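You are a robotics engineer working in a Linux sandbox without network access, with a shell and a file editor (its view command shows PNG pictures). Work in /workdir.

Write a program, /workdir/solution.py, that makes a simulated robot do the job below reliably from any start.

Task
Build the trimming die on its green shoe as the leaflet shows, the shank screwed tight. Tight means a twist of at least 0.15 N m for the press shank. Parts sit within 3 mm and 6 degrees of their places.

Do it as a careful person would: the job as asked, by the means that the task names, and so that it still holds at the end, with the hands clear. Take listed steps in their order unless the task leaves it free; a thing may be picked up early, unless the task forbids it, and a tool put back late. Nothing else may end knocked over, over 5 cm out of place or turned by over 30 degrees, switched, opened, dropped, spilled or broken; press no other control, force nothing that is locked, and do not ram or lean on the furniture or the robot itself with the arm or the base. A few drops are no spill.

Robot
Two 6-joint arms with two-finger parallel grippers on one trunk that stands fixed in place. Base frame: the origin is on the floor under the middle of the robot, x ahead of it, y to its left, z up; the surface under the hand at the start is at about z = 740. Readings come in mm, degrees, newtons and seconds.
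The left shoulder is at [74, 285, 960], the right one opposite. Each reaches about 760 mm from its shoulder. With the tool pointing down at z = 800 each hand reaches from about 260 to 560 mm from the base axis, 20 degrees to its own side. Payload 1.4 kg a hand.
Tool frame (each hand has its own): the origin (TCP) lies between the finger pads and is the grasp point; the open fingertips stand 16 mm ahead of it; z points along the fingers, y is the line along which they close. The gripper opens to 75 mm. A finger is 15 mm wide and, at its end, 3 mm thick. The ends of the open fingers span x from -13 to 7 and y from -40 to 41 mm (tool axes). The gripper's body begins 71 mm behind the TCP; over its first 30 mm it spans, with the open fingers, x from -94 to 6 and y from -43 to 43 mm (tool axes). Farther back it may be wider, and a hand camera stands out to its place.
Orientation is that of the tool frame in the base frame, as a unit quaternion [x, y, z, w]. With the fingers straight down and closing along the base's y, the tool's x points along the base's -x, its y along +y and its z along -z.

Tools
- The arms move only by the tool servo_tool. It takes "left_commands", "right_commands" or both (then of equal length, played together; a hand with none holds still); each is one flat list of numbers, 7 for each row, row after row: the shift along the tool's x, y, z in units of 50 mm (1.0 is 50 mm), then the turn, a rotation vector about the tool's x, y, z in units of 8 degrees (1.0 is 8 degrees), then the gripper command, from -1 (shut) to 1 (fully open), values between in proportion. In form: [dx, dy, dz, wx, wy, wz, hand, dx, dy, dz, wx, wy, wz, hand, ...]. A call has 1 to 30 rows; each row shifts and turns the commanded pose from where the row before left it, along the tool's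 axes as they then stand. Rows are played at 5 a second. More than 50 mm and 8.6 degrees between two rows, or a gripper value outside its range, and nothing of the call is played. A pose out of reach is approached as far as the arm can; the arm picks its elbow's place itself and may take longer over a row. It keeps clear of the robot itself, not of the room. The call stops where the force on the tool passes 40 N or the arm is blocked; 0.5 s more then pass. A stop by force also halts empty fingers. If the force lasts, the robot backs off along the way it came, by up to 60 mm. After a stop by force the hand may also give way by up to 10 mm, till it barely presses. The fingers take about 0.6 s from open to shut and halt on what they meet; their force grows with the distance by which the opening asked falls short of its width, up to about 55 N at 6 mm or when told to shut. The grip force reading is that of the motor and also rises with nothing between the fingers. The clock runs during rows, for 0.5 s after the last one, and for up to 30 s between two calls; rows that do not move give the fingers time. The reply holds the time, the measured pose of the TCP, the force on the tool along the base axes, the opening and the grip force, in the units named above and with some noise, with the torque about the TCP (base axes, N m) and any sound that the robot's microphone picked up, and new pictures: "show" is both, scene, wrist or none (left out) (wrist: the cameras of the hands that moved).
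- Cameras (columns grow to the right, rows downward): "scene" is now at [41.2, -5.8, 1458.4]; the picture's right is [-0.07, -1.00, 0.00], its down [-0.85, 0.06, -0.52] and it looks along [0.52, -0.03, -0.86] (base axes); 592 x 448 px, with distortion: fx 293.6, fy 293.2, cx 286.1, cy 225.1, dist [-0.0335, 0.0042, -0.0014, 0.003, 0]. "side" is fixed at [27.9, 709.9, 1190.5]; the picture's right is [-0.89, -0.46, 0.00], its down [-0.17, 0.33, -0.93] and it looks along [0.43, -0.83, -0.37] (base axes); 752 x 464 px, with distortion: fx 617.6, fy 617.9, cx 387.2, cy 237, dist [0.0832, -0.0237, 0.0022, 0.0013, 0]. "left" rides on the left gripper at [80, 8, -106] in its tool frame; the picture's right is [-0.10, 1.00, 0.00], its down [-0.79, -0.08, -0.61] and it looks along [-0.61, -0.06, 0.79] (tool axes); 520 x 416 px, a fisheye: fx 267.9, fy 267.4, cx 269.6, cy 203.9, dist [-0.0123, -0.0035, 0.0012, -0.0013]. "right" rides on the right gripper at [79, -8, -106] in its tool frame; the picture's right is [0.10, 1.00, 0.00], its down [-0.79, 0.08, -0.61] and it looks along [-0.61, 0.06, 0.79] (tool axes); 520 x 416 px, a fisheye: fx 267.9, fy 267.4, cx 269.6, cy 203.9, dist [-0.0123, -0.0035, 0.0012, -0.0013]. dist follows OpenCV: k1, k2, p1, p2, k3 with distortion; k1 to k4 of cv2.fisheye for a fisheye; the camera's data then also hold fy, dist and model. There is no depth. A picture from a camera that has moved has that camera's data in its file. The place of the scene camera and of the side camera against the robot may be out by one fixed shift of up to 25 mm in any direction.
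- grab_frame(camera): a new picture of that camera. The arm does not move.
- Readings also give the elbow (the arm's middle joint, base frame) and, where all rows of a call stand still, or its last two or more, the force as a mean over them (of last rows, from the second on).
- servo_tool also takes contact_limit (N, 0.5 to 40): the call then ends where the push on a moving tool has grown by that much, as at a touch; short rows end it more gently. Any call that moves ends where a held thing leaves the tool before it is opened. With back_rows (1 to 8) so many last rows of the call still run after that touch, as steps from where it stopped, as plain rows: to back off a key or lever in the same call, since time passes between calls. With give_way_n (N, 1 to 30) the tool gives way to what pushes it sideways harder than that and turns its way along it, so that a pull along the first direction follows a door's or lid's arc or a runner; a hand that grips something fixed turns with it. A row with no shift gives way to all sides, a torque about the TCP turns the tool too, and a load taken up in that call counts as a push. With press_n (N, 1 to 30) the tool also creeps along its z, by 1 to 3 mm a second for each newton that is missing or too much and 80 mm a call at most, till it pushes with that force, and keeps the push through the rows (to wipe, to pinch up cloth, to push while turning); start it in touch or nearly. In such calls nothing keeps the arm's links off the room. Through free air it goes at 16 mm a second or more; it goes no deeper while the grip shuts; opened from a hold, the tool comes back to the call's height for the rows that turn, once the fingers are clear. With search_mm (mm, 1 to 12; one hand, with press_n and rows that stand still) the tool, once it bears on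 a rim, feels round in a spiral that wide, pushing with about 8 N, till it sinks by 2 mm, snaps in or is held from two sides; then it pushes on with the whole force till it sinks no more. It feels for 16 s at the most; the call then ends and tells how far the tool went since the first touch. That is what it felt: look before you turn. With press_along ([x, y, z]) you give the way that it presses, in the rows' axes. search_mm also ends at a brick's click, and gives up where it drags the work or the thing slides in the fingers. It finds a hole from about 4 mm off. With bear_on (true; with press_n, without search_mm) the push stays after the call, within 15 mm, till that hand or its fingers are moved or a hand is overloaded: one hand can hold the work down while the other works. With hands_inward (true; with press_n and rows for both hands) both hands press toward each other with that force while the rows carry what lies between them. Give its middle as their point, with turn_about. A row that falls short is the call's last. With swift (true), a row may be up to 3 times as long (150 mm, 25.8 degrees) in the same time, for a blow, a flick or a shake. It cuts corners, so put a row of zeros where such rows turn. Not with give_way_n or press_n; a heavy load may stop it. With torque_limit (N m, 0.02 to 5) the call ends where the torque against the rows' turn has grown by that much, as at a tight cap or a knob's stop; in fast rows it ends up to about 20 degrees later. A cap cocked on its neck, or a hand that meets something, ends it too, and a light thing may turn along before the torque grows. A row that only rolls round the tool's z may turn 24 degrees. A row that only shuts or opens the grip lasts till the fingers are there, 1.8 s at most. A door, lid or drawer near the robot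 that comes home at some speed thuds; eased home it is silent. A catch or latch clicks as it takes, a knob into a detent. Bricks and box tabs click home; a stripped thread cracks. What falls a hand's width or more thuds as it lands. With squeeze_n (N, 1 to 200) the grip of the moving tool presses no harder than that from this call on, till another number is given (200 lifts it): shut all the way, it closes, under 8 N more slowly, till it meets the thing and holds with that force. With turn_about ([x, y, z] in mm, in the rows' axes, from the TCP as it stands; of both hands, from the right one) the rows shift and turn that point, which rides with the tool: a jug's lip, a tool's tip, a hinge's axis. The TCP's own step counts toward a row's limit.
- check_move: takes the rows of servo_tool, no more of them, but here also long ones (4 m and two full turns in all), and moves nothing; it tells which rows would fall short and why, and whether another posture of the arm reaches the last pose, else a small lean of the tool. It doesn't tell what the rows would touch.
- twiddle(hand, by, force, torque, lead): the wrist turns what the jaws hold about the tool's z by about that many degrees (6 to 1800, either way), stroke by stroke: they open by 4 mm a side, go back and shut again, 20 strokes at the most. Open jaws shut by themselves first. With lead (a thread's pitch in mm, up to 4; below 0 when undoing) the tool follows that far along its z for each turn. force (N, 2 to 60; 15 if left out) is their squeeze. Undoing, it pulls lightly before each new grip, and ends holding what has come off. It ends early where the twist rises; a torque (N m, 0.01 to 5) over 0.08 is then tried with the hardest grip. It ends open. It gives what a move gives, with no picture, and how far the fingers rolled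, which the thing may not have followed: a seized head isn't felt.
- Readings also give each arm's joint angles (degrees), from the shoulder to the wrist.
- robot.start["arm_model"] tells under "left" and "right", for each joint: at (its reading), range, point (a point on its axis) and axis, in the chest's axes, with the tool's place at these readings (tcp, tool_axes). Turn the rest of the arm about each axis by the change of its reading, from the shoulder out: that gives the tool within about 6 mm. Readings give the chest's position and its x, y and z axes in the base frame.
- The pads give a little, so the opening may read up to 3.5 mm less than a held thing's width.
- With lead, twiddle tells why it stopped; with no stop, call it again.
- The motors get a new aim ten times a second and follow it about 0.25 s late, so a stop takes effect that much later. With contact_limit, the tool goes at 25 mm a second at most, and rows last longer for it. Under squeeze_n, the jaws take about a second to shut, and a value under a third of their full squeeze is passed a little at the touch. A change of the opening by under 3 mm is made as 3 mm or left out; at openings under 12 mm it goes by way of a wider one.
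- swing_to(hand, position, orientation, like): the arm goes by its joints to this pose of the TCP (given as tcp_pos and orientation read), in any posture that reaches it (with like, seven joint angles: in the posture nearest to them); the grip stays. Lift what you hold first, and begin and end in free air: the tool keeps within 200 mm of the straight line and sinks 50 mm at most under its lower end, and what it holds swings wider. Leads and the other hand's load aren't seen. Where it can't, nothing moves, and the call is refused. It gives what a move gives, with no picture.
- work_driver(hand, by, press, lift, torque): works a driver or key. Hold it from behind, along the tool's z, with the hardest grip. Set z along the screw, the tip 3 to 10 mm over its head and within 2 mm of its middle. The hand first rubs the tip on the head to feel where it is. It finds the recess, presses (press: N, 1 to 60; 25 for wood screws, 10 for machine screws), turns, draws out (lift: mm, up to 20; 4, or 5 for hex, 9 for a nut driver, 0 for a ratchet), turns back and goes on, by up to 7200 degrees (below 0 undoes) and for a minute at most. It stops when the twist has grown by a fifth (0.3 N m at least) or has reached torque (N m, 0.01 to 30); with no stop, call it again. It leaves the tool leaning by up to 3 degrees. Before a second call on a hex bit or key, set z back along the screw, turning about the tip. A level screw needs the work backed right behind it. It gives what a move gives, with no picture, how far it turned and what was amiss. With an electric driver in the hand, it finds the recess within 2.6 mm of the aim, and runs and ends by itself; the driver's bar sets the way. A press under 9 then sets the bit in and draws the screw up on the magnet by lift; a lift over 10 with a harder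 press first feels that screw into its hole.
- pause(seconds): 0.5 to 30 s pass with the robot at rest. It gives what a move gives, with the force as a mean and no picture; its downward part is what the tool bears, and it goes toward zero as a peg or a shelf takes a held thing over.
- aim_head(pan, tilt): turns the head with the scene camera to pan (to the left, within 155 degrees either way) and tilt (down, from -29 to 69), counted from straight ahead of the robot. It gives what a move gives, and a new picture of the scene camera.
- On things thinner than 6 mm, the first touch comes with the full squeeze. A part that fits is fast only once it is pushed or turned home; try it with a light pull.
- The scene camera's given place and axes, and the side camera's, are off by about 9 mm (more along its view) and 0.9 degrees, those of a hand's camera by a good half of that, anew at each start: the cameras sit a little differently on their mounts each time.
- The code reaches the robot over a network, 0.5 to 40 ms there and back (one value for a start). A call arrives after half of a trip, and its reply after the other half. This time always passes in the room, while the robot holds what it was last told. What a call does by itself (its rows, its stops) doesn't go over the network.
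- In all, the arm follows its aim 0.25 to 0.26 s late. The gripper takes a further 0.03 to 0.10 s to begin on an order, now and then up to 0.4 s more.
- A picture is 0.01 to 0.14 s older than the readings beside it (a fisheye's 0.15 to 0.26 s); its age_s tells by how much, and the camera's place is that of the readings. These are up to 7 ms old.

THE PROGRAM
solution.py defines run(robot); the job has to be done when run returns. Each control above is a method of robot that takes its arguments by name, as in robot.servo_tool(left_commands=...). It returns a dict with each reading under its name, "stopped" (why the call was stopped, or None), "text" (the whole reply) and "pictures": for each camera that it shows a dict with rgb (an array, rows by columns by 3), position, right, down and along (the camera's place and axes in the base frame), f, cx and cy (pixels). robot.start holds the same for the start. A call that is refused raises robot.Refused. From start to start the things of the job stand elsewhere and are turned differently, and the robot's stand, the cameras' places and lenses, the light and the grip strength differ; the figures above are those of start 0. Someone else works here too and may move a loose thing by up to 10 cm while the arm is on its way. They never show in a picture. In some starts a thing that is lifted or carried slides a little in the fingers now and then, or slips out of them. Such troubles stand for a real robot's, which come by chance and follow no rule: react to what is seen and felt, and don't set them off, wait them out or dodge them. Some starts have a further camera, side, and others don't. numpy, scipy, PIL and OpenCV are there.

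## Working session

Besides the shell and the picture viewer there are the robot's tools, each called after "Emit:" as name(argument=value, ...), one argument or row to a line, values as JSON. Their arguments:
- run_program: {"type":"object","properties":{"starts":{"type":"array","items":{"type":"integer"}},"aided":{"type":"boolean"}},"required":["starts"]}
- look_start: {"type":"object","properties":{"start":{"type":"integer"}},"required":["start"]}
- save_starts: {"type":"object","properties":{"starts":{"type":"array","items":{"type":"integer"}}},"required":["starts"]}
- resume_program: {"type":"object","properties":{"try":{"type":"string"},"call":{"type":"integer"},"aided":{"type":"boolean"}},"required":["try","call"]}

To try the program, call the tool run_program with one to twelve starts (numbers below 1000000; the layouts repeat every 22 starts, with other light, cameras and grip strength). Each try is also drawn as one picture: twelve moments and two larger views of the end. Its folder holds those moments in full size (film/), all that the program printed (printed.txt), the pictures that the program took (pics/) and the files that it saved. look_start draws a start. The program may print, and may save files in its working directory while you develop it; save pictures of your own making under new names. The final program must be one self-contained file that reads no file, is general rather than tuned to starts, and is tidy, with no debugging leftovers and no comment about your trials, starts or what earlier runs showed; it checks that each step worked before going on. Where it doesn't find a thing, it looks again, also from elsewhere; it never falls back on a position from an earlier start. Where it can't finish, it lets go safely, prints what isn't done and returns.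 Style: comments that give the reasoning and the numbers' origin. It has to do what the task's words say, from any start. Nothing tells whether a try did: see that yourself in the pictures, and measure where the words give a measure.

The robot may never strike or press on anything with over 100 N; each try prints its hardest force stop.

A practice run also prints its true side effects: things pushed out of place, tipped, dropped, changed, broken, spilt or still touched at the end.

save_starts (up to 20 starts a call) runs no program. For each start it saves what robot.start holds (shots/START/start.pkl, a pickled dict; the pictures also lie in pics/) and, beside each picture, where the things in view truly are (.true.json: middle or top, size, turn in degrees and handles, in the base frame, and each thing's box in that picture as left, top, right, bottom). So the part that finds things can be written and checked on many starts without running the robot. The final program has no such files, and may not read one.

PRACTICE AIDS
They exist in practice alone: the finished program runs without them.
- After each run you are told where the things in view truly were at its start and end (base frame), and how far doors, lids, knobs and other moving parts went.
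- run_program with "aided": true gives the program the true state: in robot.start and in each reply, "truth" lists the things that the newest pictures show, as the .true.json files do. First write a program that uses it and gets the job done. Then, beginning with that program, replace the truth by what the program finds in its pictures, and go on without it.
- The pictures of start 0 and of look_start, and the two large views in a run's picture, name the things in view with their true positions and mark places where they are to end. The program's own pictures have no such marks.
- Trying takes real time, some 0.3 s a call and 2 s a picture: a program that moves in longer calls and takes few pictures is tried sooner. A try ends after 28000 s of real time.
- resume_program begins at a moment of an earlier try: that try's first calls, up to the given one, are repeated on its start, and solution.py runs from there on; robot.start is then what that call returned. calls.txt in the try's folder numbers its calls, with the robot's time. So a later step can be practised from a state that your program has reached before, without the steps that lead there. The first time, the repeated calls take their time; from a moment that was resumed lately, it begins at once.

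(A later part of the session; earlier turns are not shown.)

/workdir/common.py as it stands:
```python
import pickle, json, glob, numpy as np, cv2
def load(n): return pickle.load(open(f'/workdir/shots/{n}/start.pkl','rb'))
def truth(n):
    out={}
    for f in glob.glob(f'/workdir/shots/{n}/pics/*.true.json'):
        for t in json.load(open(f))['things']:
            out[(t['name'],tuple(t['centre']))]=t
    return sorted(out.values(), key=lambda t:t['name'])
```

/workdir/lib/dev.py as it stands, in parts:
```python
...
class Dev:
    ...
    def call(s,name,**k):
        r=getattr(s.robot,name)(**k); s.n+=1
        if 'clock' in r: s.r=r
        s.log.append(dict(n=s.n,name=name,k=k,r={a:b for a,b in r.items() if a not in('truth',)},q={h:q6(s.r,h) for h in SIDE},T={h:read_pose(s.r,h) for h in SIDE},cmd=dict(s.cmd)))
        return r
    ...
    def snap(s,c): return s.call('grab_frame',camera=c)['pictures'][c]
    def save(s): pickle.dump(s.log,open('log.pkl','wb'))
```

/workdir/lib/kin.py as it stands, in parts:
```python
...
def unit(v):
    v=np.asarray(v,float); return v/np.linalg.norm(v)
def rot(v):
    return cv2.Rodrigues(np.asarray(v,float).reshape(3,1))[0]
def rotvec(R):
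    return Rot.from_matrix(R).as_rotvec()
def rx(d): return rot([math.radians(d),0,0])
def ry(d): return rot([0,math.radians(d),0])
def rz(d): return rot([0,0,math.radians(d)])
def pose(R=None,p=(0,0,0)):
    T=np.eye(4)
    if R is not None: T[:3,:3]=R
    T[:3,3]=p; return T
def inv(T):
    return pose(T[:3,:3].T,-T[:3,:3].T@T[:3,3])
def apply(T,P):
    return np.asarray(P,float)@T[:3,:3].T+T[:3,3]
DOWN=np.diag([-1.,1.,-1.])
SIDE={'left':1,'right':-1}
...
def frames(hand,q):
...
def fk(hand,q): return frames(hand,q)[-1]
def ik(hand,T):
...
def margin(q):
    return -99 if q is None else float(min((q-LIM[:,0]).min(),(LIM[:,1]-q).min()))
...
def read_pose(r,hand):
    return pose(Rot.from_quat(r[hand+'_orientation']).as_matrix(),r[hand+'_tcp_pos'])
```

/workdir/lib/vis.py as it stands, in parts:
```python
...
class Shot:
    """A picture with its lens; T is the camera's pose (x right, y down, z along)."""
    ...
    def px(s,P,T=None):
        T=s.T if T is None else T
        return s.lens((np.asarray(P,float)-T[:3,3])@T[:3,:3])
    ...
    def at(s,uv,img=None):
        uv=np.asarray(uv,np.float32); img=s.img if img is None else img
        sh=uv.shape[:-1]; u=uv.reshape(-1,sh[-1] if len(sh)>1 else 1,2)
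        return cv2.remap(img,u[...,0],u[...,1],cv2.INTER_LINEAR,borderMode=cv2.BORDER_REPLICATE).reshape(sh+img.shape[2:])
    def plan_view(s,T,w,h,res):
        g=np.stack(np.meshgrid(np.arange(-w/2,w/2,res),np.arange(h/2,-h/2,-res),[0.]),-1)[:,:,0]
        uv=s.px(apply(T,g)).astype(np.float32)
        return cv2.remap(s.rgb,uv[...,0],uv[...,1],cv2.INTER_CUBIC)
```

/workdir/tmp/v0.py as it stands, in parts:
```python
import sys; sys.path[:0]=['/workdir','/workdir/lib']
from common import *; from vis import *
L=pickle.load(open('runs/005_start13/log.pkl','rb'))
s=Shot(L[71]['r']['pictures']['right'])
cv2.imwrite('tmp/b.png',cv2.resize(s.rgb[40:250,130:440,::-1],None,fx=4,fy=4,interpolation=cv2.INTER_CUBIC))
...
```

View /workdir/tmp/a.png

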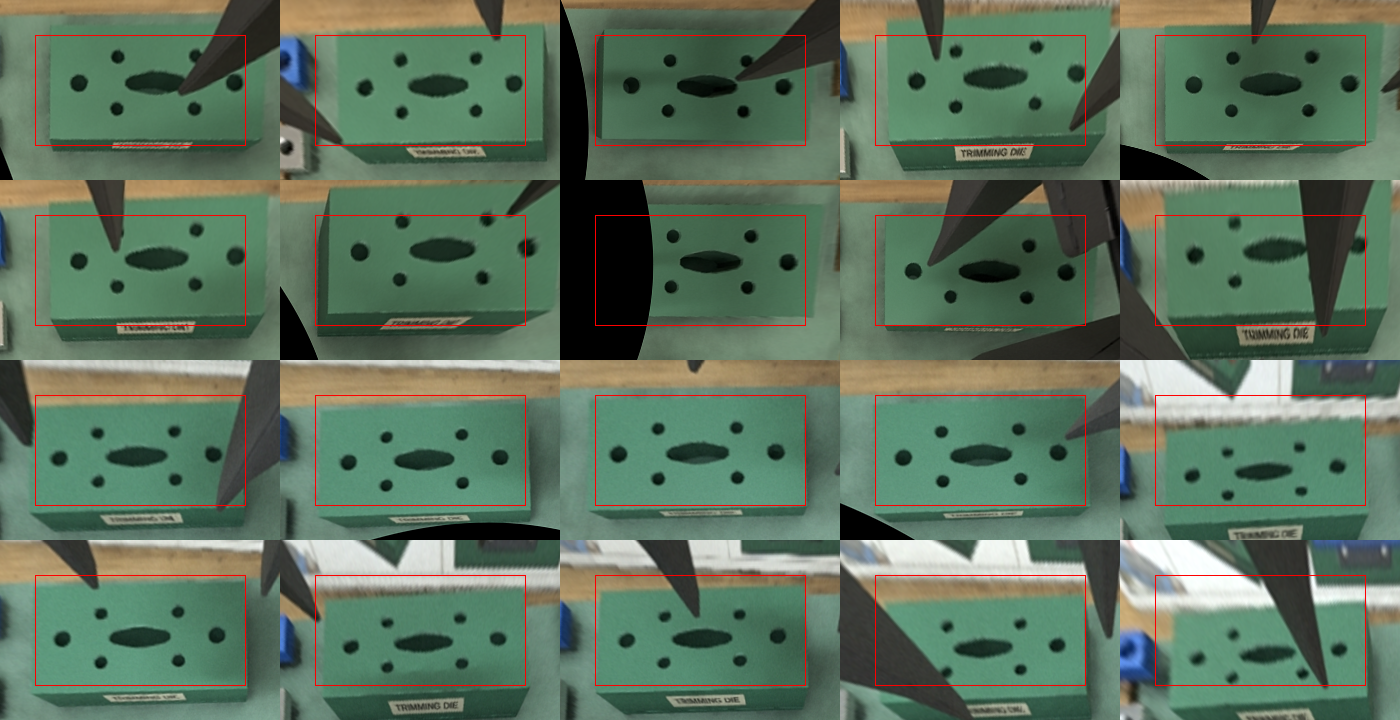

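View /workdir/tmp/b.png

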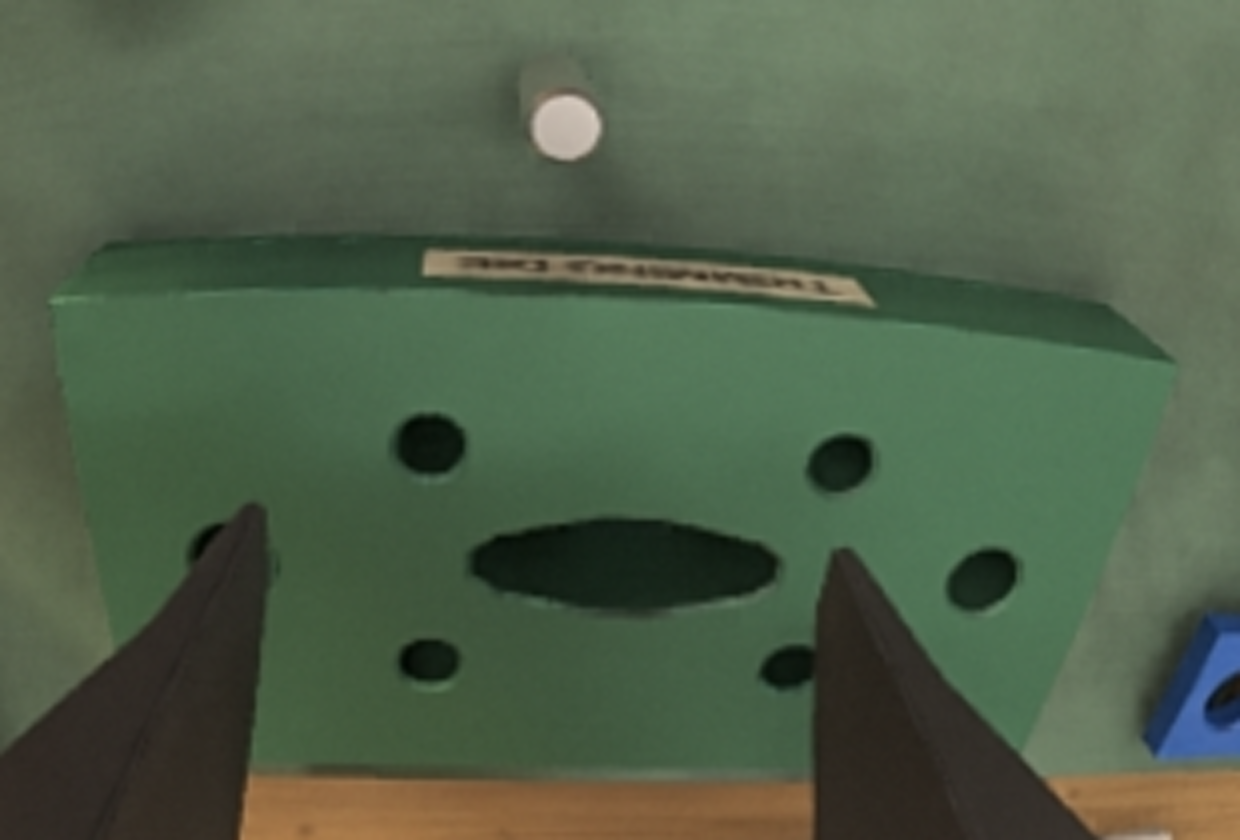

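```bash
cd /workdir; cat >> lib/vis.py <<'E'
    def field(s,blur):
        """Edge direction field: (cos 2a, sin 2a) times a saturating strength."""
        if not hasattr(s,'_f'): s._f={}
        if blur not in s._f:
            L=np.log(cv2.GaussianBlur(s.img,(0,0),0.8)+25)
            gx=cv2.Sobel(L,-1,1,0)/8; gy=cv2.Sobel(L,-1,0,1)/8
            xx,yy,xy=(gx*gx).sum(2),(gy*gy).sum(2),(gx*gy).sum(2)
            F=np.dstack([xx-yy,2*xy])/(xx+yy+0.03**2)[...,None]
            s._f[blur]=cv2.GaussianBlur(F,(0,0),blur) if blur else F
        return s._f[blur]
def ring(x,y,z,a,b=None,n=16):
    t=(np.arange(n)+.5)*2*np.pi/n; b=a if b is None else b
    P=np.c_[x+a*np.cos(t),y+b*np.sin(t),np.full(n,z)]; D=np.c_[-a*np.sin(t),b*np.cos(t),np.zeros(n)]
    return np.c_[P,D/np.linalg.norm(D,axis=1)[:,None]]
def line(a,b,step=8):
    a,b=np.array(a,float),np.array(b,float); n=max(2,int(np.linalg.norm(b-a)/step))
    return np.c_[a+(b-a)*((np.arange(n)+.5)/n)[:,None],np.tile(unit(b-a),(n,1))]
def normals(shot,P,D,T=None):
    u=shot.px(P,T); d=shot.px(P+D*.5,T)-u; d/=np.linalg.norm(d,axis=-1,keepdims=True)+1e-9
    return u,np.stack([d[...,1],-d[...,0]],-1)
def find_edges(shot,u,n,reach,pol=None):
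    o=np.arange(-reach-1,reach+1.01,.5); t=np.stack([-n[:,1],n[:,0]],-1)
    base=u[:,None]+n[:,None]*o[None,:,None]
    prof=np.log(sum(shot.at(base+k*t[:,None]) for k in(-1,0,1))/3+25)
    d=prof[:,2:]-prof[:,:-2]; o=o[1:-1]; g=np.linalg.norm(d,axis=-1)
    if pol is not None: g=np.where(d.sum(-1)*pol[:,None]<0,g*.1,g)
    peak=np.zeros_like(g,bool); peak[:,1:-1]=(g[:,1:-1]>=g[:,:-2])&(g[:,1:-1]>g[:,2:])
    k=np.clip((np.sqrt(g)*peak*np.exp(-.5*(o/reach/.8)**2)).argmax(1),1,len(o)-2); i=np.arange(len(u))
    a,b,c=g[i,k-1],g[i,k],g[i,k+1]
    return o[k]+.5*np.clip((a-c)/(2*(a-2*b+c)-1e-9),-1,1), b*peak[i,k]
E
cat > tmp/v1.py <<'E'
import sys; sys.path[:0]=['/workdir','/workdir/lib']
from common import *; from vis import *
np.set_printoptions(precision=2,suppress=True,linewidth=200)
G0=np.array([39,26,78,6.5,8.5,31,11,105,55.,32])
def model(G,cam):
    a,b,c,r1,r2,ea,eb,L,W,H=G
    E=[ring(i*a,j*b,0,r1) for i in(-1,1) for j in(-1,1)]+[ring(i*c,0,0,r2) for i in(-1,1)]+[ring(0,0,0,ea,eb,24)]
    nh=sum(map(len,E)); C=[(L,-W),(L,W),(-L,W),(-L,-W)]
    for i in range(4):
        p,q=C[i],C[(i+1)%4]; E.append(line((*p,0),(*q,0),[11,10.5][i%2]*.98))
    E=np.vstack(E); pol=np.zeros(len(E)); pol[:nh]=-1
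    return E,pol
def free(s,u):
    g=s.at(u); 
    ok=(u[:,0]>3)&(u[:,0]<516)&(u[:,1]>3)&(u[:,1]<300)&(np.linalg.norm((u-s.c)/s.f,axis=1)<1.0)
    return ok&(s.at(u,s.dark)<.01)
def fit(s,S,G,verbose=False):
    if not hasattr(s,'dark'):
        I=cv2.GaussianBlur(s.img,(0,0),1.5); m=((I[...,1]<1.1*np.maximum(I[...,0],I[...,2]))&(I.sum(2)<300)).astype(np.uint8)
        m=cv2.morphologyEx(m,cv2.MORPH_OPEN,np.ones((5,5))); n,l=cv2.connectedComponents(m); m=(l==l[370,260]).astype(np.uint8); m[:150]=0
        s.dark=cv2.dilate(m,np.ones((7,7))).astype(np.float32)
    E,pol=model(G,None); P=apply(S,E[:,:3]); D=E[:,3:]@S[:3,:3].T
    best=(-1,)
    F=s.field(1.5)*(1-s.dark)[...,None]; hole=pol!=0
    for a in np.arange(-6,6.1,.6):
      for c in (-4,-2,0,2,4):
        Ts=[s.T0@pose(rx(a)@ry(b)@rz(c)) for b in np.arange(-6,6.1,.6)]
        Pc=np.array([apply(inv(T),P) for T in Ts]); Dc=np.array([D@T[:3,:3] for T in Ts])
        u,n=normals(s,Pc,Dc,np.eye(4)); f=s.at(u,F); sc=(f[...,0]*(n[...,0]**2-n[...,1]**2)+f[...,1]*2*n[...,0]*n[...,1]).mean(1)
        if sc.max()>best[0]: best=(sc.max(),Ts[sc.argmax()])
    s.T=best[1]
    for reach in (7,6,5,4,3,2,2,2):
        u,n=normals(s,P,D); d,g=find_edges(s,u,n,reach,-pol*-1 if False else pol*PS); ok=free(s,u)&(g>.03)
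        J=np.stack([((s.px(P,s.T@pose(rot(e[3:]*1e-4),e[:3]*1e-2))-u)*n).sum(1)/(1e-2 if e[:3].any() else 1e-4) for e in np.eye(6)],1)
        x=np.zeros(6)
        for it in range(5):
            r=d-J@x; w=ok/(1+(r/(.2*reach))**2)
            A=(J.T*w)@J/.5**2+np.diag([1/20**2]*3+[1/.05**2]*3); x=np.linalg.solve(A,(J.T*w)@d/.5**2)
        s.T=s.T@pose(rot(x[3:]),x[:3])
    JG=np.stack([((s.px(apply(S,model(G+e*.01,None)[0][:,:3]))-s.px(P))*n).sum(1)/.01 for e in np.eye(len(G))],1)
    return dict(J=J,JG=JG,r=r,w=w,ok=ok,u=u,A=A,sc=best[0])
PS=1
if __name__=='__main__':
  out={}
  AG=0;bG=0
  for st,S in ((7,pose(rz(-90),(480,80,784))),(13,pose(rz(-90),(480,30,784))),(4,pose(rz(-74),(427,19,784)))):
    L=pickle.load(open(f'runs/006_start{st}/log.pkl','rb')); ims=[]
    for l in L[3:]:
        for h,p in l['r']['pictures'].items():
            s=Shot(p); f=fit(s,S,G0); good=(f['ok']&(abs(f['r'])<.7)).sum()
            Dd=s.T@inv(s.T0)
            out.setdefault((st,h),[]).append(dict(T=s.T,T0=s.T0,A=f['A'],good=good,nok=f['ok'].sum(),q=l['q'][h],tool=l['T'][h],cmd=l['cmd'][h]))
            if good>100:
                J,JG,w=f['J'],f['JG'],f['w']; K=JG-J@np.linalg.solve((J.T*w)@J,(J.T*w)@JG); AG=AG+(K.T*w)@K; bG=bG+(K.T*w)@f['r']
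            im=s.plan_view(S,280,180,1.0)[:,:,::-1].copy(); cv2.rectangle(im,(35,35),(245,145),(0,0,255),1); cv2.putText(im,'%d/%d'%(good,f['ok'].sum()),(5,15),0,.5,(0,0,255)); ims.append(im)
    if st==7: ims=ims[:10]+ims[36:46]; cv2.imwrite('tmp/a.png',np.vstack([np.hstack(ims[i:i+5]) for i in range(0,20,5)]))
  pr=np.array([1e-3]*7+[1e7,1e-3,1]); print(G0+np.linalg.solve(AG+np.diag(pr),bG))
  pickle.dump(out,open('tmp/pnp.pkl','wb'))
E
time python3 tmp/v1.py
```

```text
[ 38.34  25.21  76.7    5.8    7.83  30.24  10.37 105.    54.99  32.  ]
real	0m32.338s
user	0m31.704s
sys	0m0.774s
```

View /workdir/tmp/a.png

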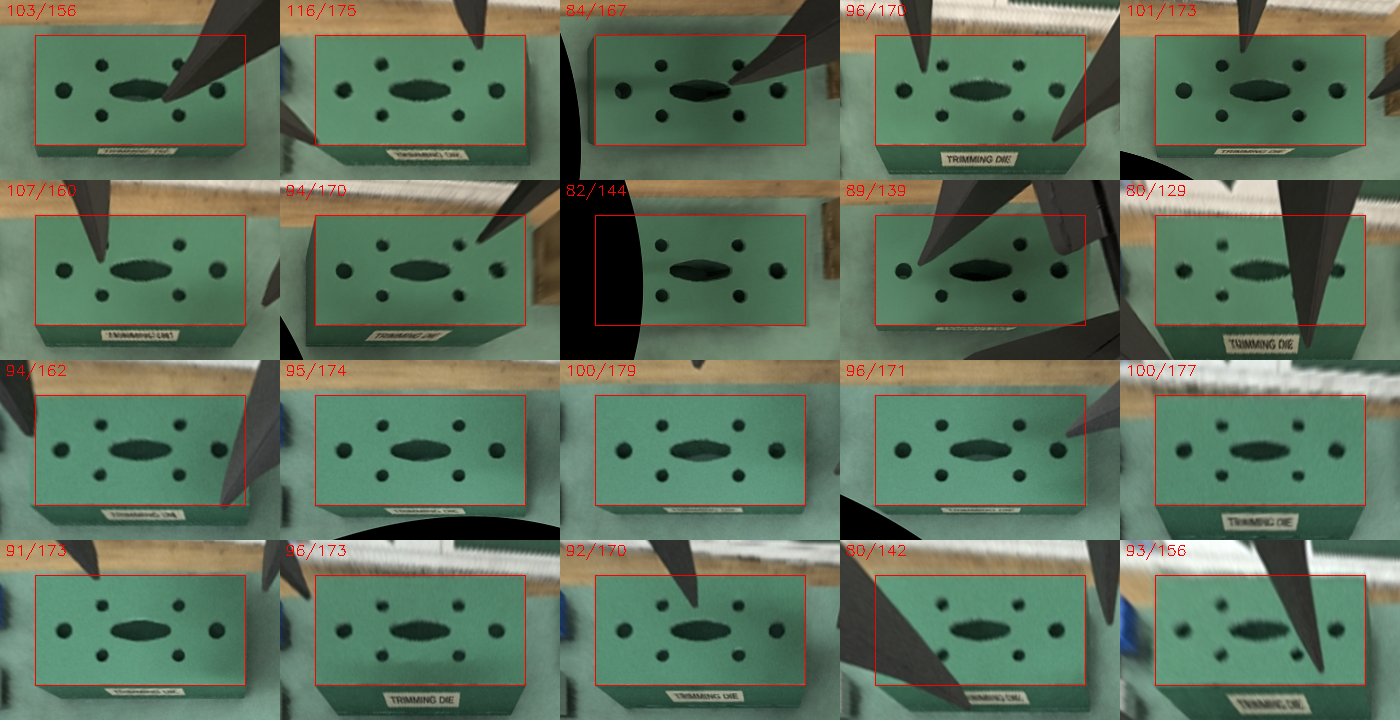

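```bash
cd /workdir; python3 - <<'E'
import re
s=open('lib/vis.py').read()
s=s.replace("""    prof=np.log(sum(shot.at(base+k*t[:,None]) for k in(-1,0,1))/3+25)
""","""    prof=sum(shot.at(base+k*t[:,None]) for k in(-1,0,1))/3
    prof/=prof.mean(1,keepdims=True)+25
""")
open('lib/vis.py','w').write(s)
E
sed -i 's/^G0=.*/G0=np.array([38,25,76,6.3,8.3,30.5,10.8,105,55.,32])/' tmp/v1.py; python3 tmp/v1.py
cat > tmp/v2.py <<'E'
import sys; sys.path[:0]=['/workdir','/workdir/lib']
from common import *; from vis import *
from scipy.optimize import least_squares
np.set_printoptions(precision=2,suppress=True,linewidth=200)
out=pickle.load(open('tmp/pnp.pkl','rb'))
def grav(h,q):
    F=frames(h,q); s=SIDE[h]
    ax=[-s*F[0][:3,2],F[1][:3,1],F[2][:3,1],F[3][:3,1],s*F[4][:3,0],s*F[5][:3,2]]
    ms=[(1,1.3,(0,0,132)),(2,1.0,(120,0,50)),(3,.4,(0,0,-55)),(4,.35,(0,0,-20)),(5,.6,(0,0,-80))]
    return np.array([sum(np.cross((apply(F[k],c)-F[j][:3,3])/1000,(0,0,-9.81*m))@ax[j] for k,m,c in ms if k>=j) for j in range(6)])
for (st,h),L in out.items():
    L=[l for l in L]
    for i,l in enumerate(L):
        l['M']=inv(l['tool'])@l['T0']
    M=L[0]['M']; M=pose(Rot.from_matrix([l['M'][:3,:3] for l in L]).mean().as_matrix(),np.mean([l['M'][:3,3] for l in L],0))
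    for i,l in enumerate(L):
        l['qq']=ik(h,l['T0']@inv(M)); l['g']=grav(h,l['qq']); l['dir']=np.sign(l['qq']-L[i-1]['qq']) if i else np.zeros(6); l['lag']=ik(h,l['cmd'])-l['qq']
    L=[l for l in L[1:] if l['good']>.7*l['nok'] and l['good']>80]
    print('==',st,h,len(L),'raw rot err',np.degrees(np.mean([np.linalg.norm(rotvec((l['T']@inv(l['T0']))[:3,:3])) for l in L])),'tcp',np.mean([(l['T']@inv(M)-l['T0']@inv(M))[:3,3] for l in L],0))
    for mode in ('off','off+g','off+g+dir','off+g+sg','all'):
        def pred(x,l):
            q=l['qq']+x[:6]
            if 'g' in mode or mode=='all': q=q+x[12:18]*l['g']
            if 'dir' in mode or mode=='all': q=q+x[18:24]*l['dir']
            if 'sg' in mode or mode=='all': q=q+x[27:33]*np.tanh(l['g']/.03)
            return pose(rz(x[26]),(x[24],x[25],0))@fk(h,q)@M@pose(rot(np.radians(x[9:12])),x[6:9])
        def dif(x,l):
            D=inv(l['T'])@pred(x,l); return np.r_[D[:3,3],rotvec(D[:3,:3])]
        sig=np.r_[[3]*6,[5]*3,[.6]*3,[1]*6,[.5]*6,.5,.5,.3,[.5]*6]
        def res(x): return np.concatenate([np.linalg.cholesky(l['A']).T@dif(x,l)/2 for l in L]+[x/sig])
        f=least_squares(res,np.zeros(33),loss='soft_l1',x_scale=sig); x=f.x
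        S=np.array([480,80,784]) if st==7 else np.array([480,30,784]) if st==13 else np.array([427,19,784])
        e=np.array([apply(pred(x,l)@inv(l['T']),S)-S for l in L]); er=np.degrees([dif(x,l)[3:] for l in L])
        print(mode,'cost %.0f'%f.cost,'shoe pt sd',e.std(0),'rot',er.std(0))
        if mode in('off+g','all'): print('    off',x[:6],'mount',x[6:12],'g',x[12:18],'dir',x[18:24],'sg',x[27:])
E
python3 tmp/v2.py
```

```text
[ 38.03  25.03  76.08   6.08   8.1   30.3   10.54 105.    55.    32.  ]
== 7 left 35 raw rot err 3.265756532622967 tcp [0.92 7.52 2.88]
off cost 395 shoe pt sd [0.85 0.91 1.04] rot [0.67 0.27 0.41]
off+g cost 318 shoe pt sd [0.61 0.8  0.82] rot [0.66 0.29 0.31]
    off [-3.4  -1.33  0.65  3.04 -1.29  0.27] mount [-0.96  2.4  -2.08 -0.44  0.19  0.17] g [0.   0.1  0.02 0.91 1.24 0.  ] dir [-0.  0.  0.  0. -0.  0.] sg [0. 0. 0. 0. 0. 0.]
off+g+dir cost 270 shoe pt sd [0.52 0.65 0.77] rot [0.66 0.27 0.3 ]
off+g+sg cost 306 shoe pt sd [0.61 0.79 0.85] rot [0.65 0.29 0.31]
all cost 254 shoe pt sd [0.48 0.62 0.71] rot [0.68 0.27 0.31]
    off [-3.02 -0.33  0.16  3.05 -1.28  0.33] mount [-0.76  2.5  -3.   -0.53  0.14  0.12] g [ 0.    0.06 -0.03  0.75  0.33  0.  ] dir [-0.14 -0.04  0.    0.03 -0.08 -0.08] sg [ 0.   -0.01  0.    0.09  0.1   0.  ]
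== 7 right 35 raw rot err 3.2091502811886743 tcp [ 0.74  3.82 -2.15]
off cost 321 shoe pt sd [1.   0.97 0.74] rot [0.35 0.24 0.21]
off+g cost 282 shoe pt sd [0.89 0.86 0.53] rot [0.35 0.25 0.2 ]
    off [ 1.23 -2.13  1.68 -1.79  2.34  1.91] mount [-3.29 -4.56  3.92 -0.34  0.03  0.23] g [ 0.    0.11 -0.08  0.17  0.63  0.  ] dir [-0. -0. -0. -0. -0. -0.] sg [0. 0. 0. 0. 0. 0.]
off+g+dir cost 149 shoe pt sd [0.54 0.55 0.39] rot [0.34 0.23 0.16]
off+g+sg cost 246 shoe pt sd [0.85 0.9  0.51] rot [0.36 0.25 0.21]
all cost 140 shoe pt sd [0.51 0.57 0.35] rot [0.34 0.24 0.16]
    off [ 1.75 -1.1   0.8  -2.    2.35  1.88] mount [-3.4  -2.9   3.92 -0.18  0.04  0.24] g [ 0.    0.07 -0.03  0.22 -0.29 -0.  ] dir [-0.14 -0.04 -0.02  0.   -0.03 -0.03] sg [-0.   -0.03  0.02 -0.04  0.1   0.  ]
== 13 left 35 raw rot err 4.235339729007352 tcp [ 3.28  5.82 -6.09]
off cost 367 shoe pt sd [0.69 0.81 0.85] rot [0.43 0.24 0.3 ]
off+g cost 275 shoe pt sd [0.54 0.68 0.58] rot [0.41 0.23 0.26]
    off [-3.44 -1.98  1.65  2.39 -0.84  1.98] mount [-3.26  0.24  7.3   0.38  0.14  0.14] g [ 0.    0.11 -0.01  0.73  0.98  0.  ] dir [ 0. -0.  0. -0.  0. -0.] sg [0. 0. 0. 0. 0. 0.]
off+g+dir cost 196 shoe pt sd [0.5  0.57 0.42] rot [0.36 0.23 0.23]
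off+g+sg cost 270 shoe pt sd [0.53 0.69 0.59] rot [0.39 0.22 0.24]
all cost 182 shoe pt sd [0.44 0.56 0.39] rot [0.35 0.22 0.22]
    off [-3.15 -1.08  2.    2.42 -0.69  1.87] mount [-3.46  0.27  6.34  0.25  0.08  0.1 ] g [ 0.    0.08 -0.24  0.81  0.2   0.  ] dir [-0.1  -0.09 -0.03  0.02 -0.06 -0.03] sg [-0.   -0.03  0.05  0.12  0.07  0.  ]
== 13 right 35 raw rot err 2.801488527861158 tcp [-1.84  7.06  2.04]
off cost 276 shoe pt sd [0.82 0.67 0.5 ] rot [0.35 0.2  0.23]
off+g cost 245 shoe pt sd [0.77 0.67 0.39] rot [0.3  0.22 0.15]
    off [ 0.89 -1.6   1.36 -1.66 -1.44  0.61] mount [ 0.67 -0.    5.65 -0.39  0.43  0.3 ] g [ 0.    0.1  -0.23  0.7   1.31  0.  ] dir [ 0. -0.  0.  0.  0. -0.] sg [0. 0. 0. 0. 0. 0.]
off+g+dir cost 156 shoe pt sd [0.54 0.47 0.34] rot [0.33 0.22 0.14]
off+g+sg cost 223 shoe pt sd [0.71 0.68 0.38] rot [0.32 0.22 0.16]
all cost 149 shoe pt sd [0.49 0.45 0.31] rot [0.34 0.22 0.14]
    off [ 1.35 -0.21 -0.01 -2.23 -1.48  0.68] mount [ 0.48  1.72  4.21 -0.28  0.4   0.3 ] g [-0.    0.04 -0.1   0.28  0.2   0.  ] dir [-0.12 -0.03 -0.01 -0.02 -0.03 -0.06] sg [-0.   -0.01 -0.    0.53  0.08  0.  ]
== 4 left 28 raw rot err 1.9621963481760638 tcp [ 3.93  0.55 -8.31]
off cost 303 shoe pt sd [1.06 0.97 0.66] rot [0.53 0.32 0.38]
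off+g cost 249 shoe pt sd [0.84 0.88 0.53] rot [0.52 0.3  0.35]
    off [-1.39 -1.68  1.57  0.72  0.65  1.46] mount [-2.24 -0.42  9.23  0.24 -0.02 -0.  ] g [-0.    0.13 -0.11  0.79  1.01  0.  ] dir [-0.  0.  0. -0. -0. -0.] sg [0. 0. 0. 0. 0. 0.]
off+g+dir cost 186 shoe pt sd [0.77 0.73 0.49] rot [0.49 0.28 0.3 ]
off+g+sg cost 225 shoe pt sd [0.7  0.82 0.49] rot [0.49 0.31 0.34]
all cost 171 shoe pt sd [0.69 0.71 0.5 ] rot [0.47 0.3  0.29]
    off [-0.94 -0.86  0.03  0.69  0.78  1.39] mount [-2.06 -0.4   8.85  0.25 -0.09 -0.05] g [ 0.    0.1   0.09  0.6  -0.21  0.  ] dir [-0.1  -0.05  0.02 -0.   -0.03  0.02] sg [-0.   -0.02  0.    0.05  0.15  0.  ]
== 4 right 35 raw rot err 4.00856545439811 tcp [  1.23 -12.71   4.3 ]
off cost 370 shoe pt sd [1.16 0.93 0.88] rot [0.62 0.33 0.31]
off+g cost 317 shoe pt sd [0.99 0.89 0.78] rot [0.59 0.33 0.25]
    off [-3.25 -1.01  1.62  2.48 -1.19 -1.73] mount [-1.03  5.5  -9.08  0.37 -0.42 -0.35] g [ 0.    0.1  -0.15  0.81  0.97  0.  ] dir [-0. -0.  0. -0. -0.  0.] sg [0. 0. 0. 0. 0. 0.]
off+g+dir cost 205 shoe pt sd [0.86 0.58 0.67] rot [0.56 0.29 0.24]
off+g+sg cost 307 shoe pt sd [0.84 0.87 0.77] rot [0.6  0.35 0.25]
all cost 190 shoe pt sd [0.74 0.58 0.66] rot [0.57 0.29 0.24]
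    off [-2.76  0.34 -0.28  2.75 -1.14 -1.79] mount [-1.74  5.85 -9.55  0.35 -0.27 -0.21] g [ 0.    0.04  0.01  0.38  0.3  -0.  ] dir [-0.14 -0.05  0.01 -0.01 -0.    0.01] sg [ 0.    0.01 -0.01  0.12  0.06  0.  ]
```

```bash
cd /workdir; cat > tmp/k3.py <<'E'
import sys; sys.path[:0]=['/workdir','/workdir/lib']
from common import *; from vis import *
np.set_printoptions(precision=2,suppress=True,linewidth=200)
exec(open('tmp/v2.py').read().split('for (st,h)')[0].split("out=pickle")[0]); exec('def grav'+open('tmp/v2.py').read().split('def grav')[1].split('for (st,h)')[0])
out=pickle.load(open('tmp/pnp.pkl','rb'))
for (st,h),L in out.items():
    M=pose(Rot.from_matrix([(inv(l['tool'])@l['T0'])[:3,:3] for l in L]).mean().as_matrix(),np.mean([(inv(l['tool'])@l['T0'])[:3,3] for l in L],0))
    rows=[]
    for i,l in enumerate(L):
        q=ik(h,l['T0']@inv(M)); qc=ik(h,l['cmd'])
        if i:
            A=L[i-1]['cmd']; D=inv(A)@l['cmd']; w=rotvec(D[:3,:3]); qp=ik(h,A@pose(rot(w*.8),D[:3,3]*.8))
            rows.append((qc-q,qc-qp,grav(h,q)))
    lag,v,g=map(np.array,zip(*rows)); print(st,h)
    for j in range(6):
        m=abs(v[:,j])>.5; X=np.c_[np.ones(m.sum()),np.sign(v[m,j]),(g[m,j]-g[m,j].mean())]
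        c=np.linalg.lstsq(X,lag[m,j],rcond=None)[0]; print('  j',j,c,'sd %.2f'%(lag[m,j]-X@c).std(),end=';')
    print()
E
python3 tmp/k3.py
cat > solution.py <<'E'
import sys; sys.path.insert(0,'/workdir/lib')
from dev import *
def jgo(d,h,T,**k):
    qa,qb=ik(h,d.cmd[h]),ik(h,T); assert margin(qb)>1,(qb,T)
    n=int(max(abs(qb-qa).max()/4,np.linalg.norm(T[:3,3]-d.cmd[h][:3,3])/30))+2; rows=[]; P=d.cmd[h]
    for i in range(1,n+1):
        Q=fk(h,qa+(qb-qa)*i/n); rows+=d.rows(P,Q,g=d.grip[h]); P=Q
    rows+=[[0]*6+[d.grip[h]]]*2; d.cmd[h]=T
    for i in range(0,len(rows),30):
        r=d.call('servo_tool',**{h+'_commands':[float(x) for row in rows[i:i+30] for x in row]},**(k if i+30>=len(rows) else {}))
    for k_,v in r.items():
        if 'reach' in k_ or (k_=='stopped' and v): print(k_,v)
def run(robot):
    d=Dev(robot)
    jgo(d,'left',pose(DOWN,(330,330,980))); jgo(d,'right',pose(DOWN,(330,-330,980)))
    for g in (1,.5,0,-.5,-1):
        d.call('servo_tool',left_commands=[0,0,0,0,0,0,g]*6,right_commands=[0,0,0,0,0,0,g]*6,show='wrist'); print(g,d.r['left_finger_gap'],d.r['right_finger_gap'],d.r['right_finger_force'])
    d.grip['right']=-1
    # the right camera looks at the left gripper from its side
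    jgo(d,'left',pose(DOWN,(330,90,930)))
    for roll in (0,-30,-60,-90):
        jgo(d,'left',pose(rz(roll)@DOWN,(330,90,930)))
        for R,p in ((rz(80)@ry(-55)@DOWN,(330,-60,900)),(rz(80)@ry(-45)@DOWN,(330,-50,900))):
            jgo(d,'right',pose(R,p),show='wrist')
    d.snap('side'); d.snap('scene')
    d.save()
E
```

```text
7 left
  j 0 [0.1  0.21 0.  ] sd 0.14;  j 1 [0.04 0.66 0.07] sd 0.27;  j 2 [-0.23  0.54  0.87] sd 0.36;  j 3 [ 0.12  0.34 -0.56] sd 0.29;  j 4 [ 0.1   0.37 -0.55] sd 0.15;  j 5 [0.14 0.44 0.  ] sd 0.19;
7 right
  j 0 [-0.04  0.17  0.  ] sd 0.11;  j 1 [ 0.22  0.89 -0.07] sd 0.28;  j 2 [-0.55  0.65  0.55] sd 0.31;  j 3 [ 0.17  0.41 -0.37] sd 0.25;  j 4 [-0.02  0.37 -0.3 ] sd 0.12;  j 5 [0.1  0.41 0.  ] sd 0.14;
13 left
  j 0 [0.   0.18 0.  ] sd 0.09;  j 1 [-0.04  0.72  0.03] sd 0.29;  j 2 [-0.15  0.54  0.15] sd 0.24;  j 3 [0.02 0.47 0.01] sd 0.19;  j 4 [ 0.05  0.44 -0.57] sd 0.13;  j 5 [0.02 0.36 0.  ] sd 0.16;
13 right
  j 0 [-0.01  0.18  0.  ] sd 0.10;  j 1 [-0.09  0.79  0.01] sd 0.33;  j 2 [-0.12  0.65  0.26] sd 0.35;  j 3 [-0.01  0.46  0.04] sd 0.28;  j 4 [ 0.    0.51 -0.28] sd 0.18;  j 5 [-0.1  0.4 -0. ] sd 0.14;
4 left
  j 0 [0.07 0.22 0.  ] sd 0.17;  j 1 [0.31 0.63 0.1 ] sd 0.32;  j 2 [-0.61  0.72  0.49] sd 0.43;  j 3 [ 0.32  0.4  -0.57] sd 0.33;  j 4 [ 0.13  0.4  -0.35] sd 0.15;  j 5 [ 0.13  0.47 -0.  ] sd 0.18;
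4 right
  j 0 [-0.02  0.25  0.  ] sd 0.13;  j 1 [-0.02  0.83  0.06] sd 0.35;  j 2 [-0.28  0.69  1.2 ] sd 0.38;  j 3 [ 0.15  0.36 -1.28] sd 0.33;  j 4 [-0.03  0.44 -0.28] sd 0.12;  j 5 [ 0.06  0.42 -0.  ] sd 0.18;
```

Emit:
run_program(
  starts=[13],
)

```text
start 13: the program ran to its end; ended at 46 s after 22 calls; force stops 0; side effects: none; picture: runs/007_start13/film.png
truly, at the start (base frame, mm): die shoe middle [480.0, 30.0, 768.0], turned -90.0 degrees; dowel pin middle [386.0, -122.0, 774.0], turned 107.0 degrees; dowel pin middle [277.0, -265.0, 762.0], turned -36.0 degrees; dowel pin middle [272.0, -343.0, 762.0], turned 178.0 degrees; dowel pin middle [394.0, 11.0, 774.0], turned 74.0 degrees; die block middle [316.0, 392.0, 761.0], turned -95.0 degrees; guide pillar middle [546.0, -185.0, 819.0], turned -90.0 degrees; stop collar middle [273.0, -308.0, 752.0], turned 78.0 degrees; die spring middle [352.0, -71.0, 766.0], turned -12.0 degrees; guide bush middle [310.0, 0.0, 761.0], turned -16.0 degrees; die block middle [310.0, 229.0, 761.0], turned -29.0 degrees; guide pillar middle [546.0, -285.0, 819.0], turned -90.0 degrees; stop collar middle [443.0, -274.0, 764.0], turned -144.0 degrees; die spring middle [337.0, -391.0, 754.0], turned 35.0 degrees; guide bush middle [430.0, -345.0, 761.0], turned -105.0 degrees; stripper plate middle [435.0, 290.0, 764.0], turned -90.0 degrees
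truly, at the end (base frame, mm): die shoe middle [480.0, 30.0, 768.0], turned -90.0 degrees; dowel pin middle [386.0, -122.0, 774.0], turned 107.0 degrees; dowel pin middle [277.0, -265.0, 762.0], turned -36.0 degrees; dowel pin middle [272.0, -343.0, 762.0], turned 178.0 degrees; dowel pin middle [394.0, 11.0, 774.0], turned 74.0 degrees; die block middle [316.0, 392.0, 761.0], turned -95.0 degrees; guide pillar middle [546.0, -185.0, 819.0], turned -90.0 degrees; stop collar middle [273.0, -308.0, 752.0], turned 78.0 degrees; die spring middle [352.0, -71.0, 766.0], turned -12.0 degrees; guide bush middle [310.0, 0.0, 761.0], turned -16.0 degrees; die block middle [310.0, 229.0, 761.0], turned -29.0 degrees; guide pillar middle [546.0, -285.0, 819.0], turned -90.0 degrees; stop collar middle [443.0, -274.0, 764.0], turned -144.0 degrees; die spring middle [337.0, -391.0, 754.0], turned 35.0 degrees; guide bush middle [430.0, -345.0, 761.0], turned -105.0 degrees; stripper plate middle [435.0, 290.0, 764.0], turned -90.0 degrees
1 75.0 75.0 0.0
0.5 56.1 56.1 0.0
0 38.1 38.1 0.0
-0.5 18.9 18.9 0.0
-1 0.0 0.0 38.4
```

```bash
cd /workdir; cat > tmp/g0.py <<'E'
import sys; sys.path[:0]=['/workdir','/workdir/lib']
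from common import *; from vis import *
L=pickle.load(open('runs/007_start13/log.pkl','rb'))
P=[(l,l['r']['pictures']['right']) for l in L if 'right' in l['r']['pictures']]
g=lambda im:(255*(im[:,:,::-1]/255.)**.6).astype(np.uint8)
ims=[g(P[i][1]['rgb']) for i in (0,2,4,5,7,9,10,11,12)]
cv2.imwrite('tmp/a.png',np.vstack([np.hstack(ims[i:i+3]) for i in (0,3,6)]))
E
python3 tmp/g0.py
```

```text
(no output)
```

View /workdir/tmp/a.png

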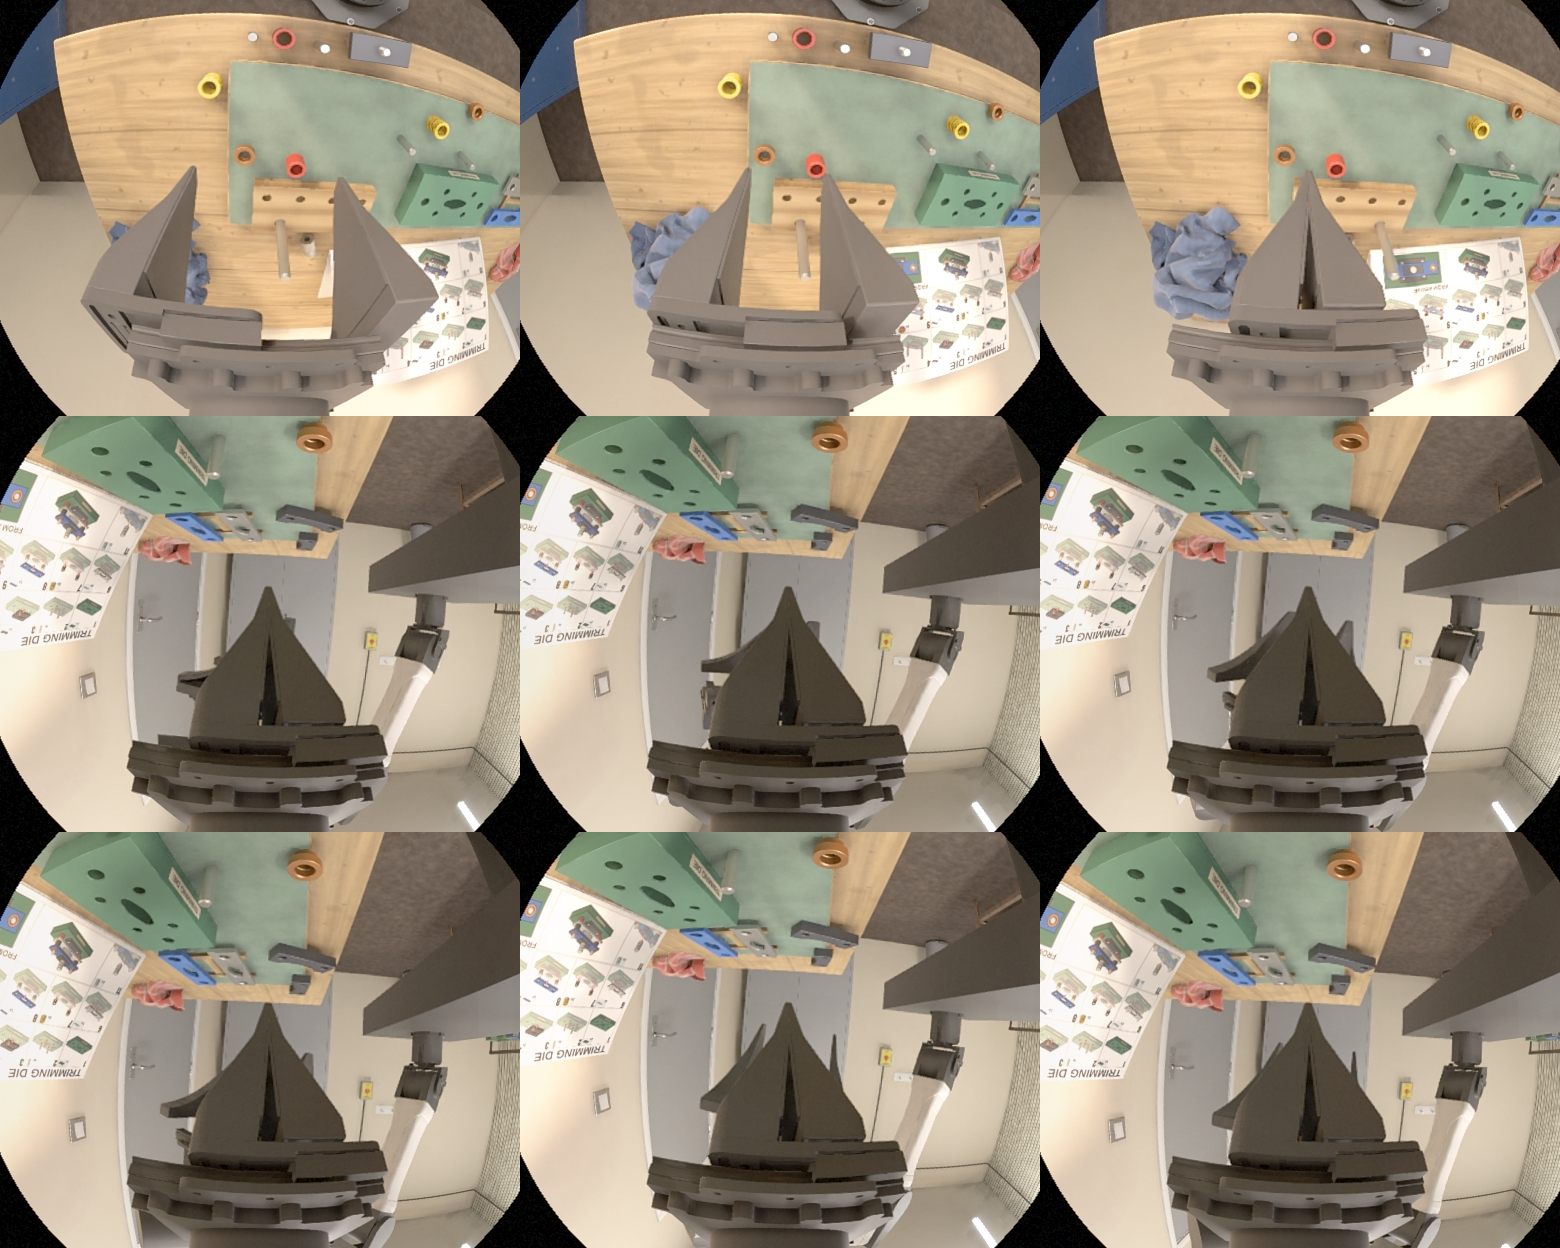

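```bash
cd /workdir; cat > tmp/g1.py <<'E'
import sys; sys.path[:0]=['/workdir','/workdir/lib']
from common import *; from vis import *
ims=[]
for n,h,y in ((5,'right',-40),(12,'right',-40)):
    st=load(n); s=Shot(st['pictures']['side']); T=read_pose(st,h); print(apply(inv(T),s.T[:3,3]))
    # plane x-z of the tool at y
    Pl=T@pose(np.array([[-1,0,0],[0,0,-1],[0,-1,0.]]),(-10,y,-90))
    im=s.plan_view(Pl,300,300,.4); im=(255*(im[:,:,::-1]/255.)**.5).astype(np.uint8)
    for v in range(-140,141,20):
        c=int((150-(v+10))/.4); cv2.line(im,(c,0),(c,749),(0,0,255) if v==0 else (255,128,0),1); cv2.putText(im,str(v),(c,10),0,.35,(0,0,255))
    for v in range(-220,60,20):
        c=int((150+(v+90))/.4); cv2.line(im,(0,c),(749,c),(0,0,255) if v==0 else (255,128,0),1); cv2.putText(im,str(v),(0,c),0,.35,(0,0,255))
    ims.append(im)
cv2.imwrite('tmp/a.png',np.hstack(ims))
L=pickle.load(open('runs/007_start13/log.pkl','rb'))
P=[l['r']['pictures'] for l in L if 'left' in l['r']['pictures']]
g=lambda im:(255*(im[:,:,::-1]/255.)**.6).astype(np.uint8)
im=np.vstack([g(P[0][h]['rgb'])[140:370,60:470] for h in ('left','right')]); im=cv2.resize(im,None,fx=3,fy=3,interpolation=cv2.INTER_CUBIC)
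cv2.imwrite('tmp/b.png',im)
E
python3 tmp/g1.py
```

```text
[  71.06466112 -407.05986025  -47.7406966 ]
[ 375.00997749 -507.62622111  -89.39628864]
```

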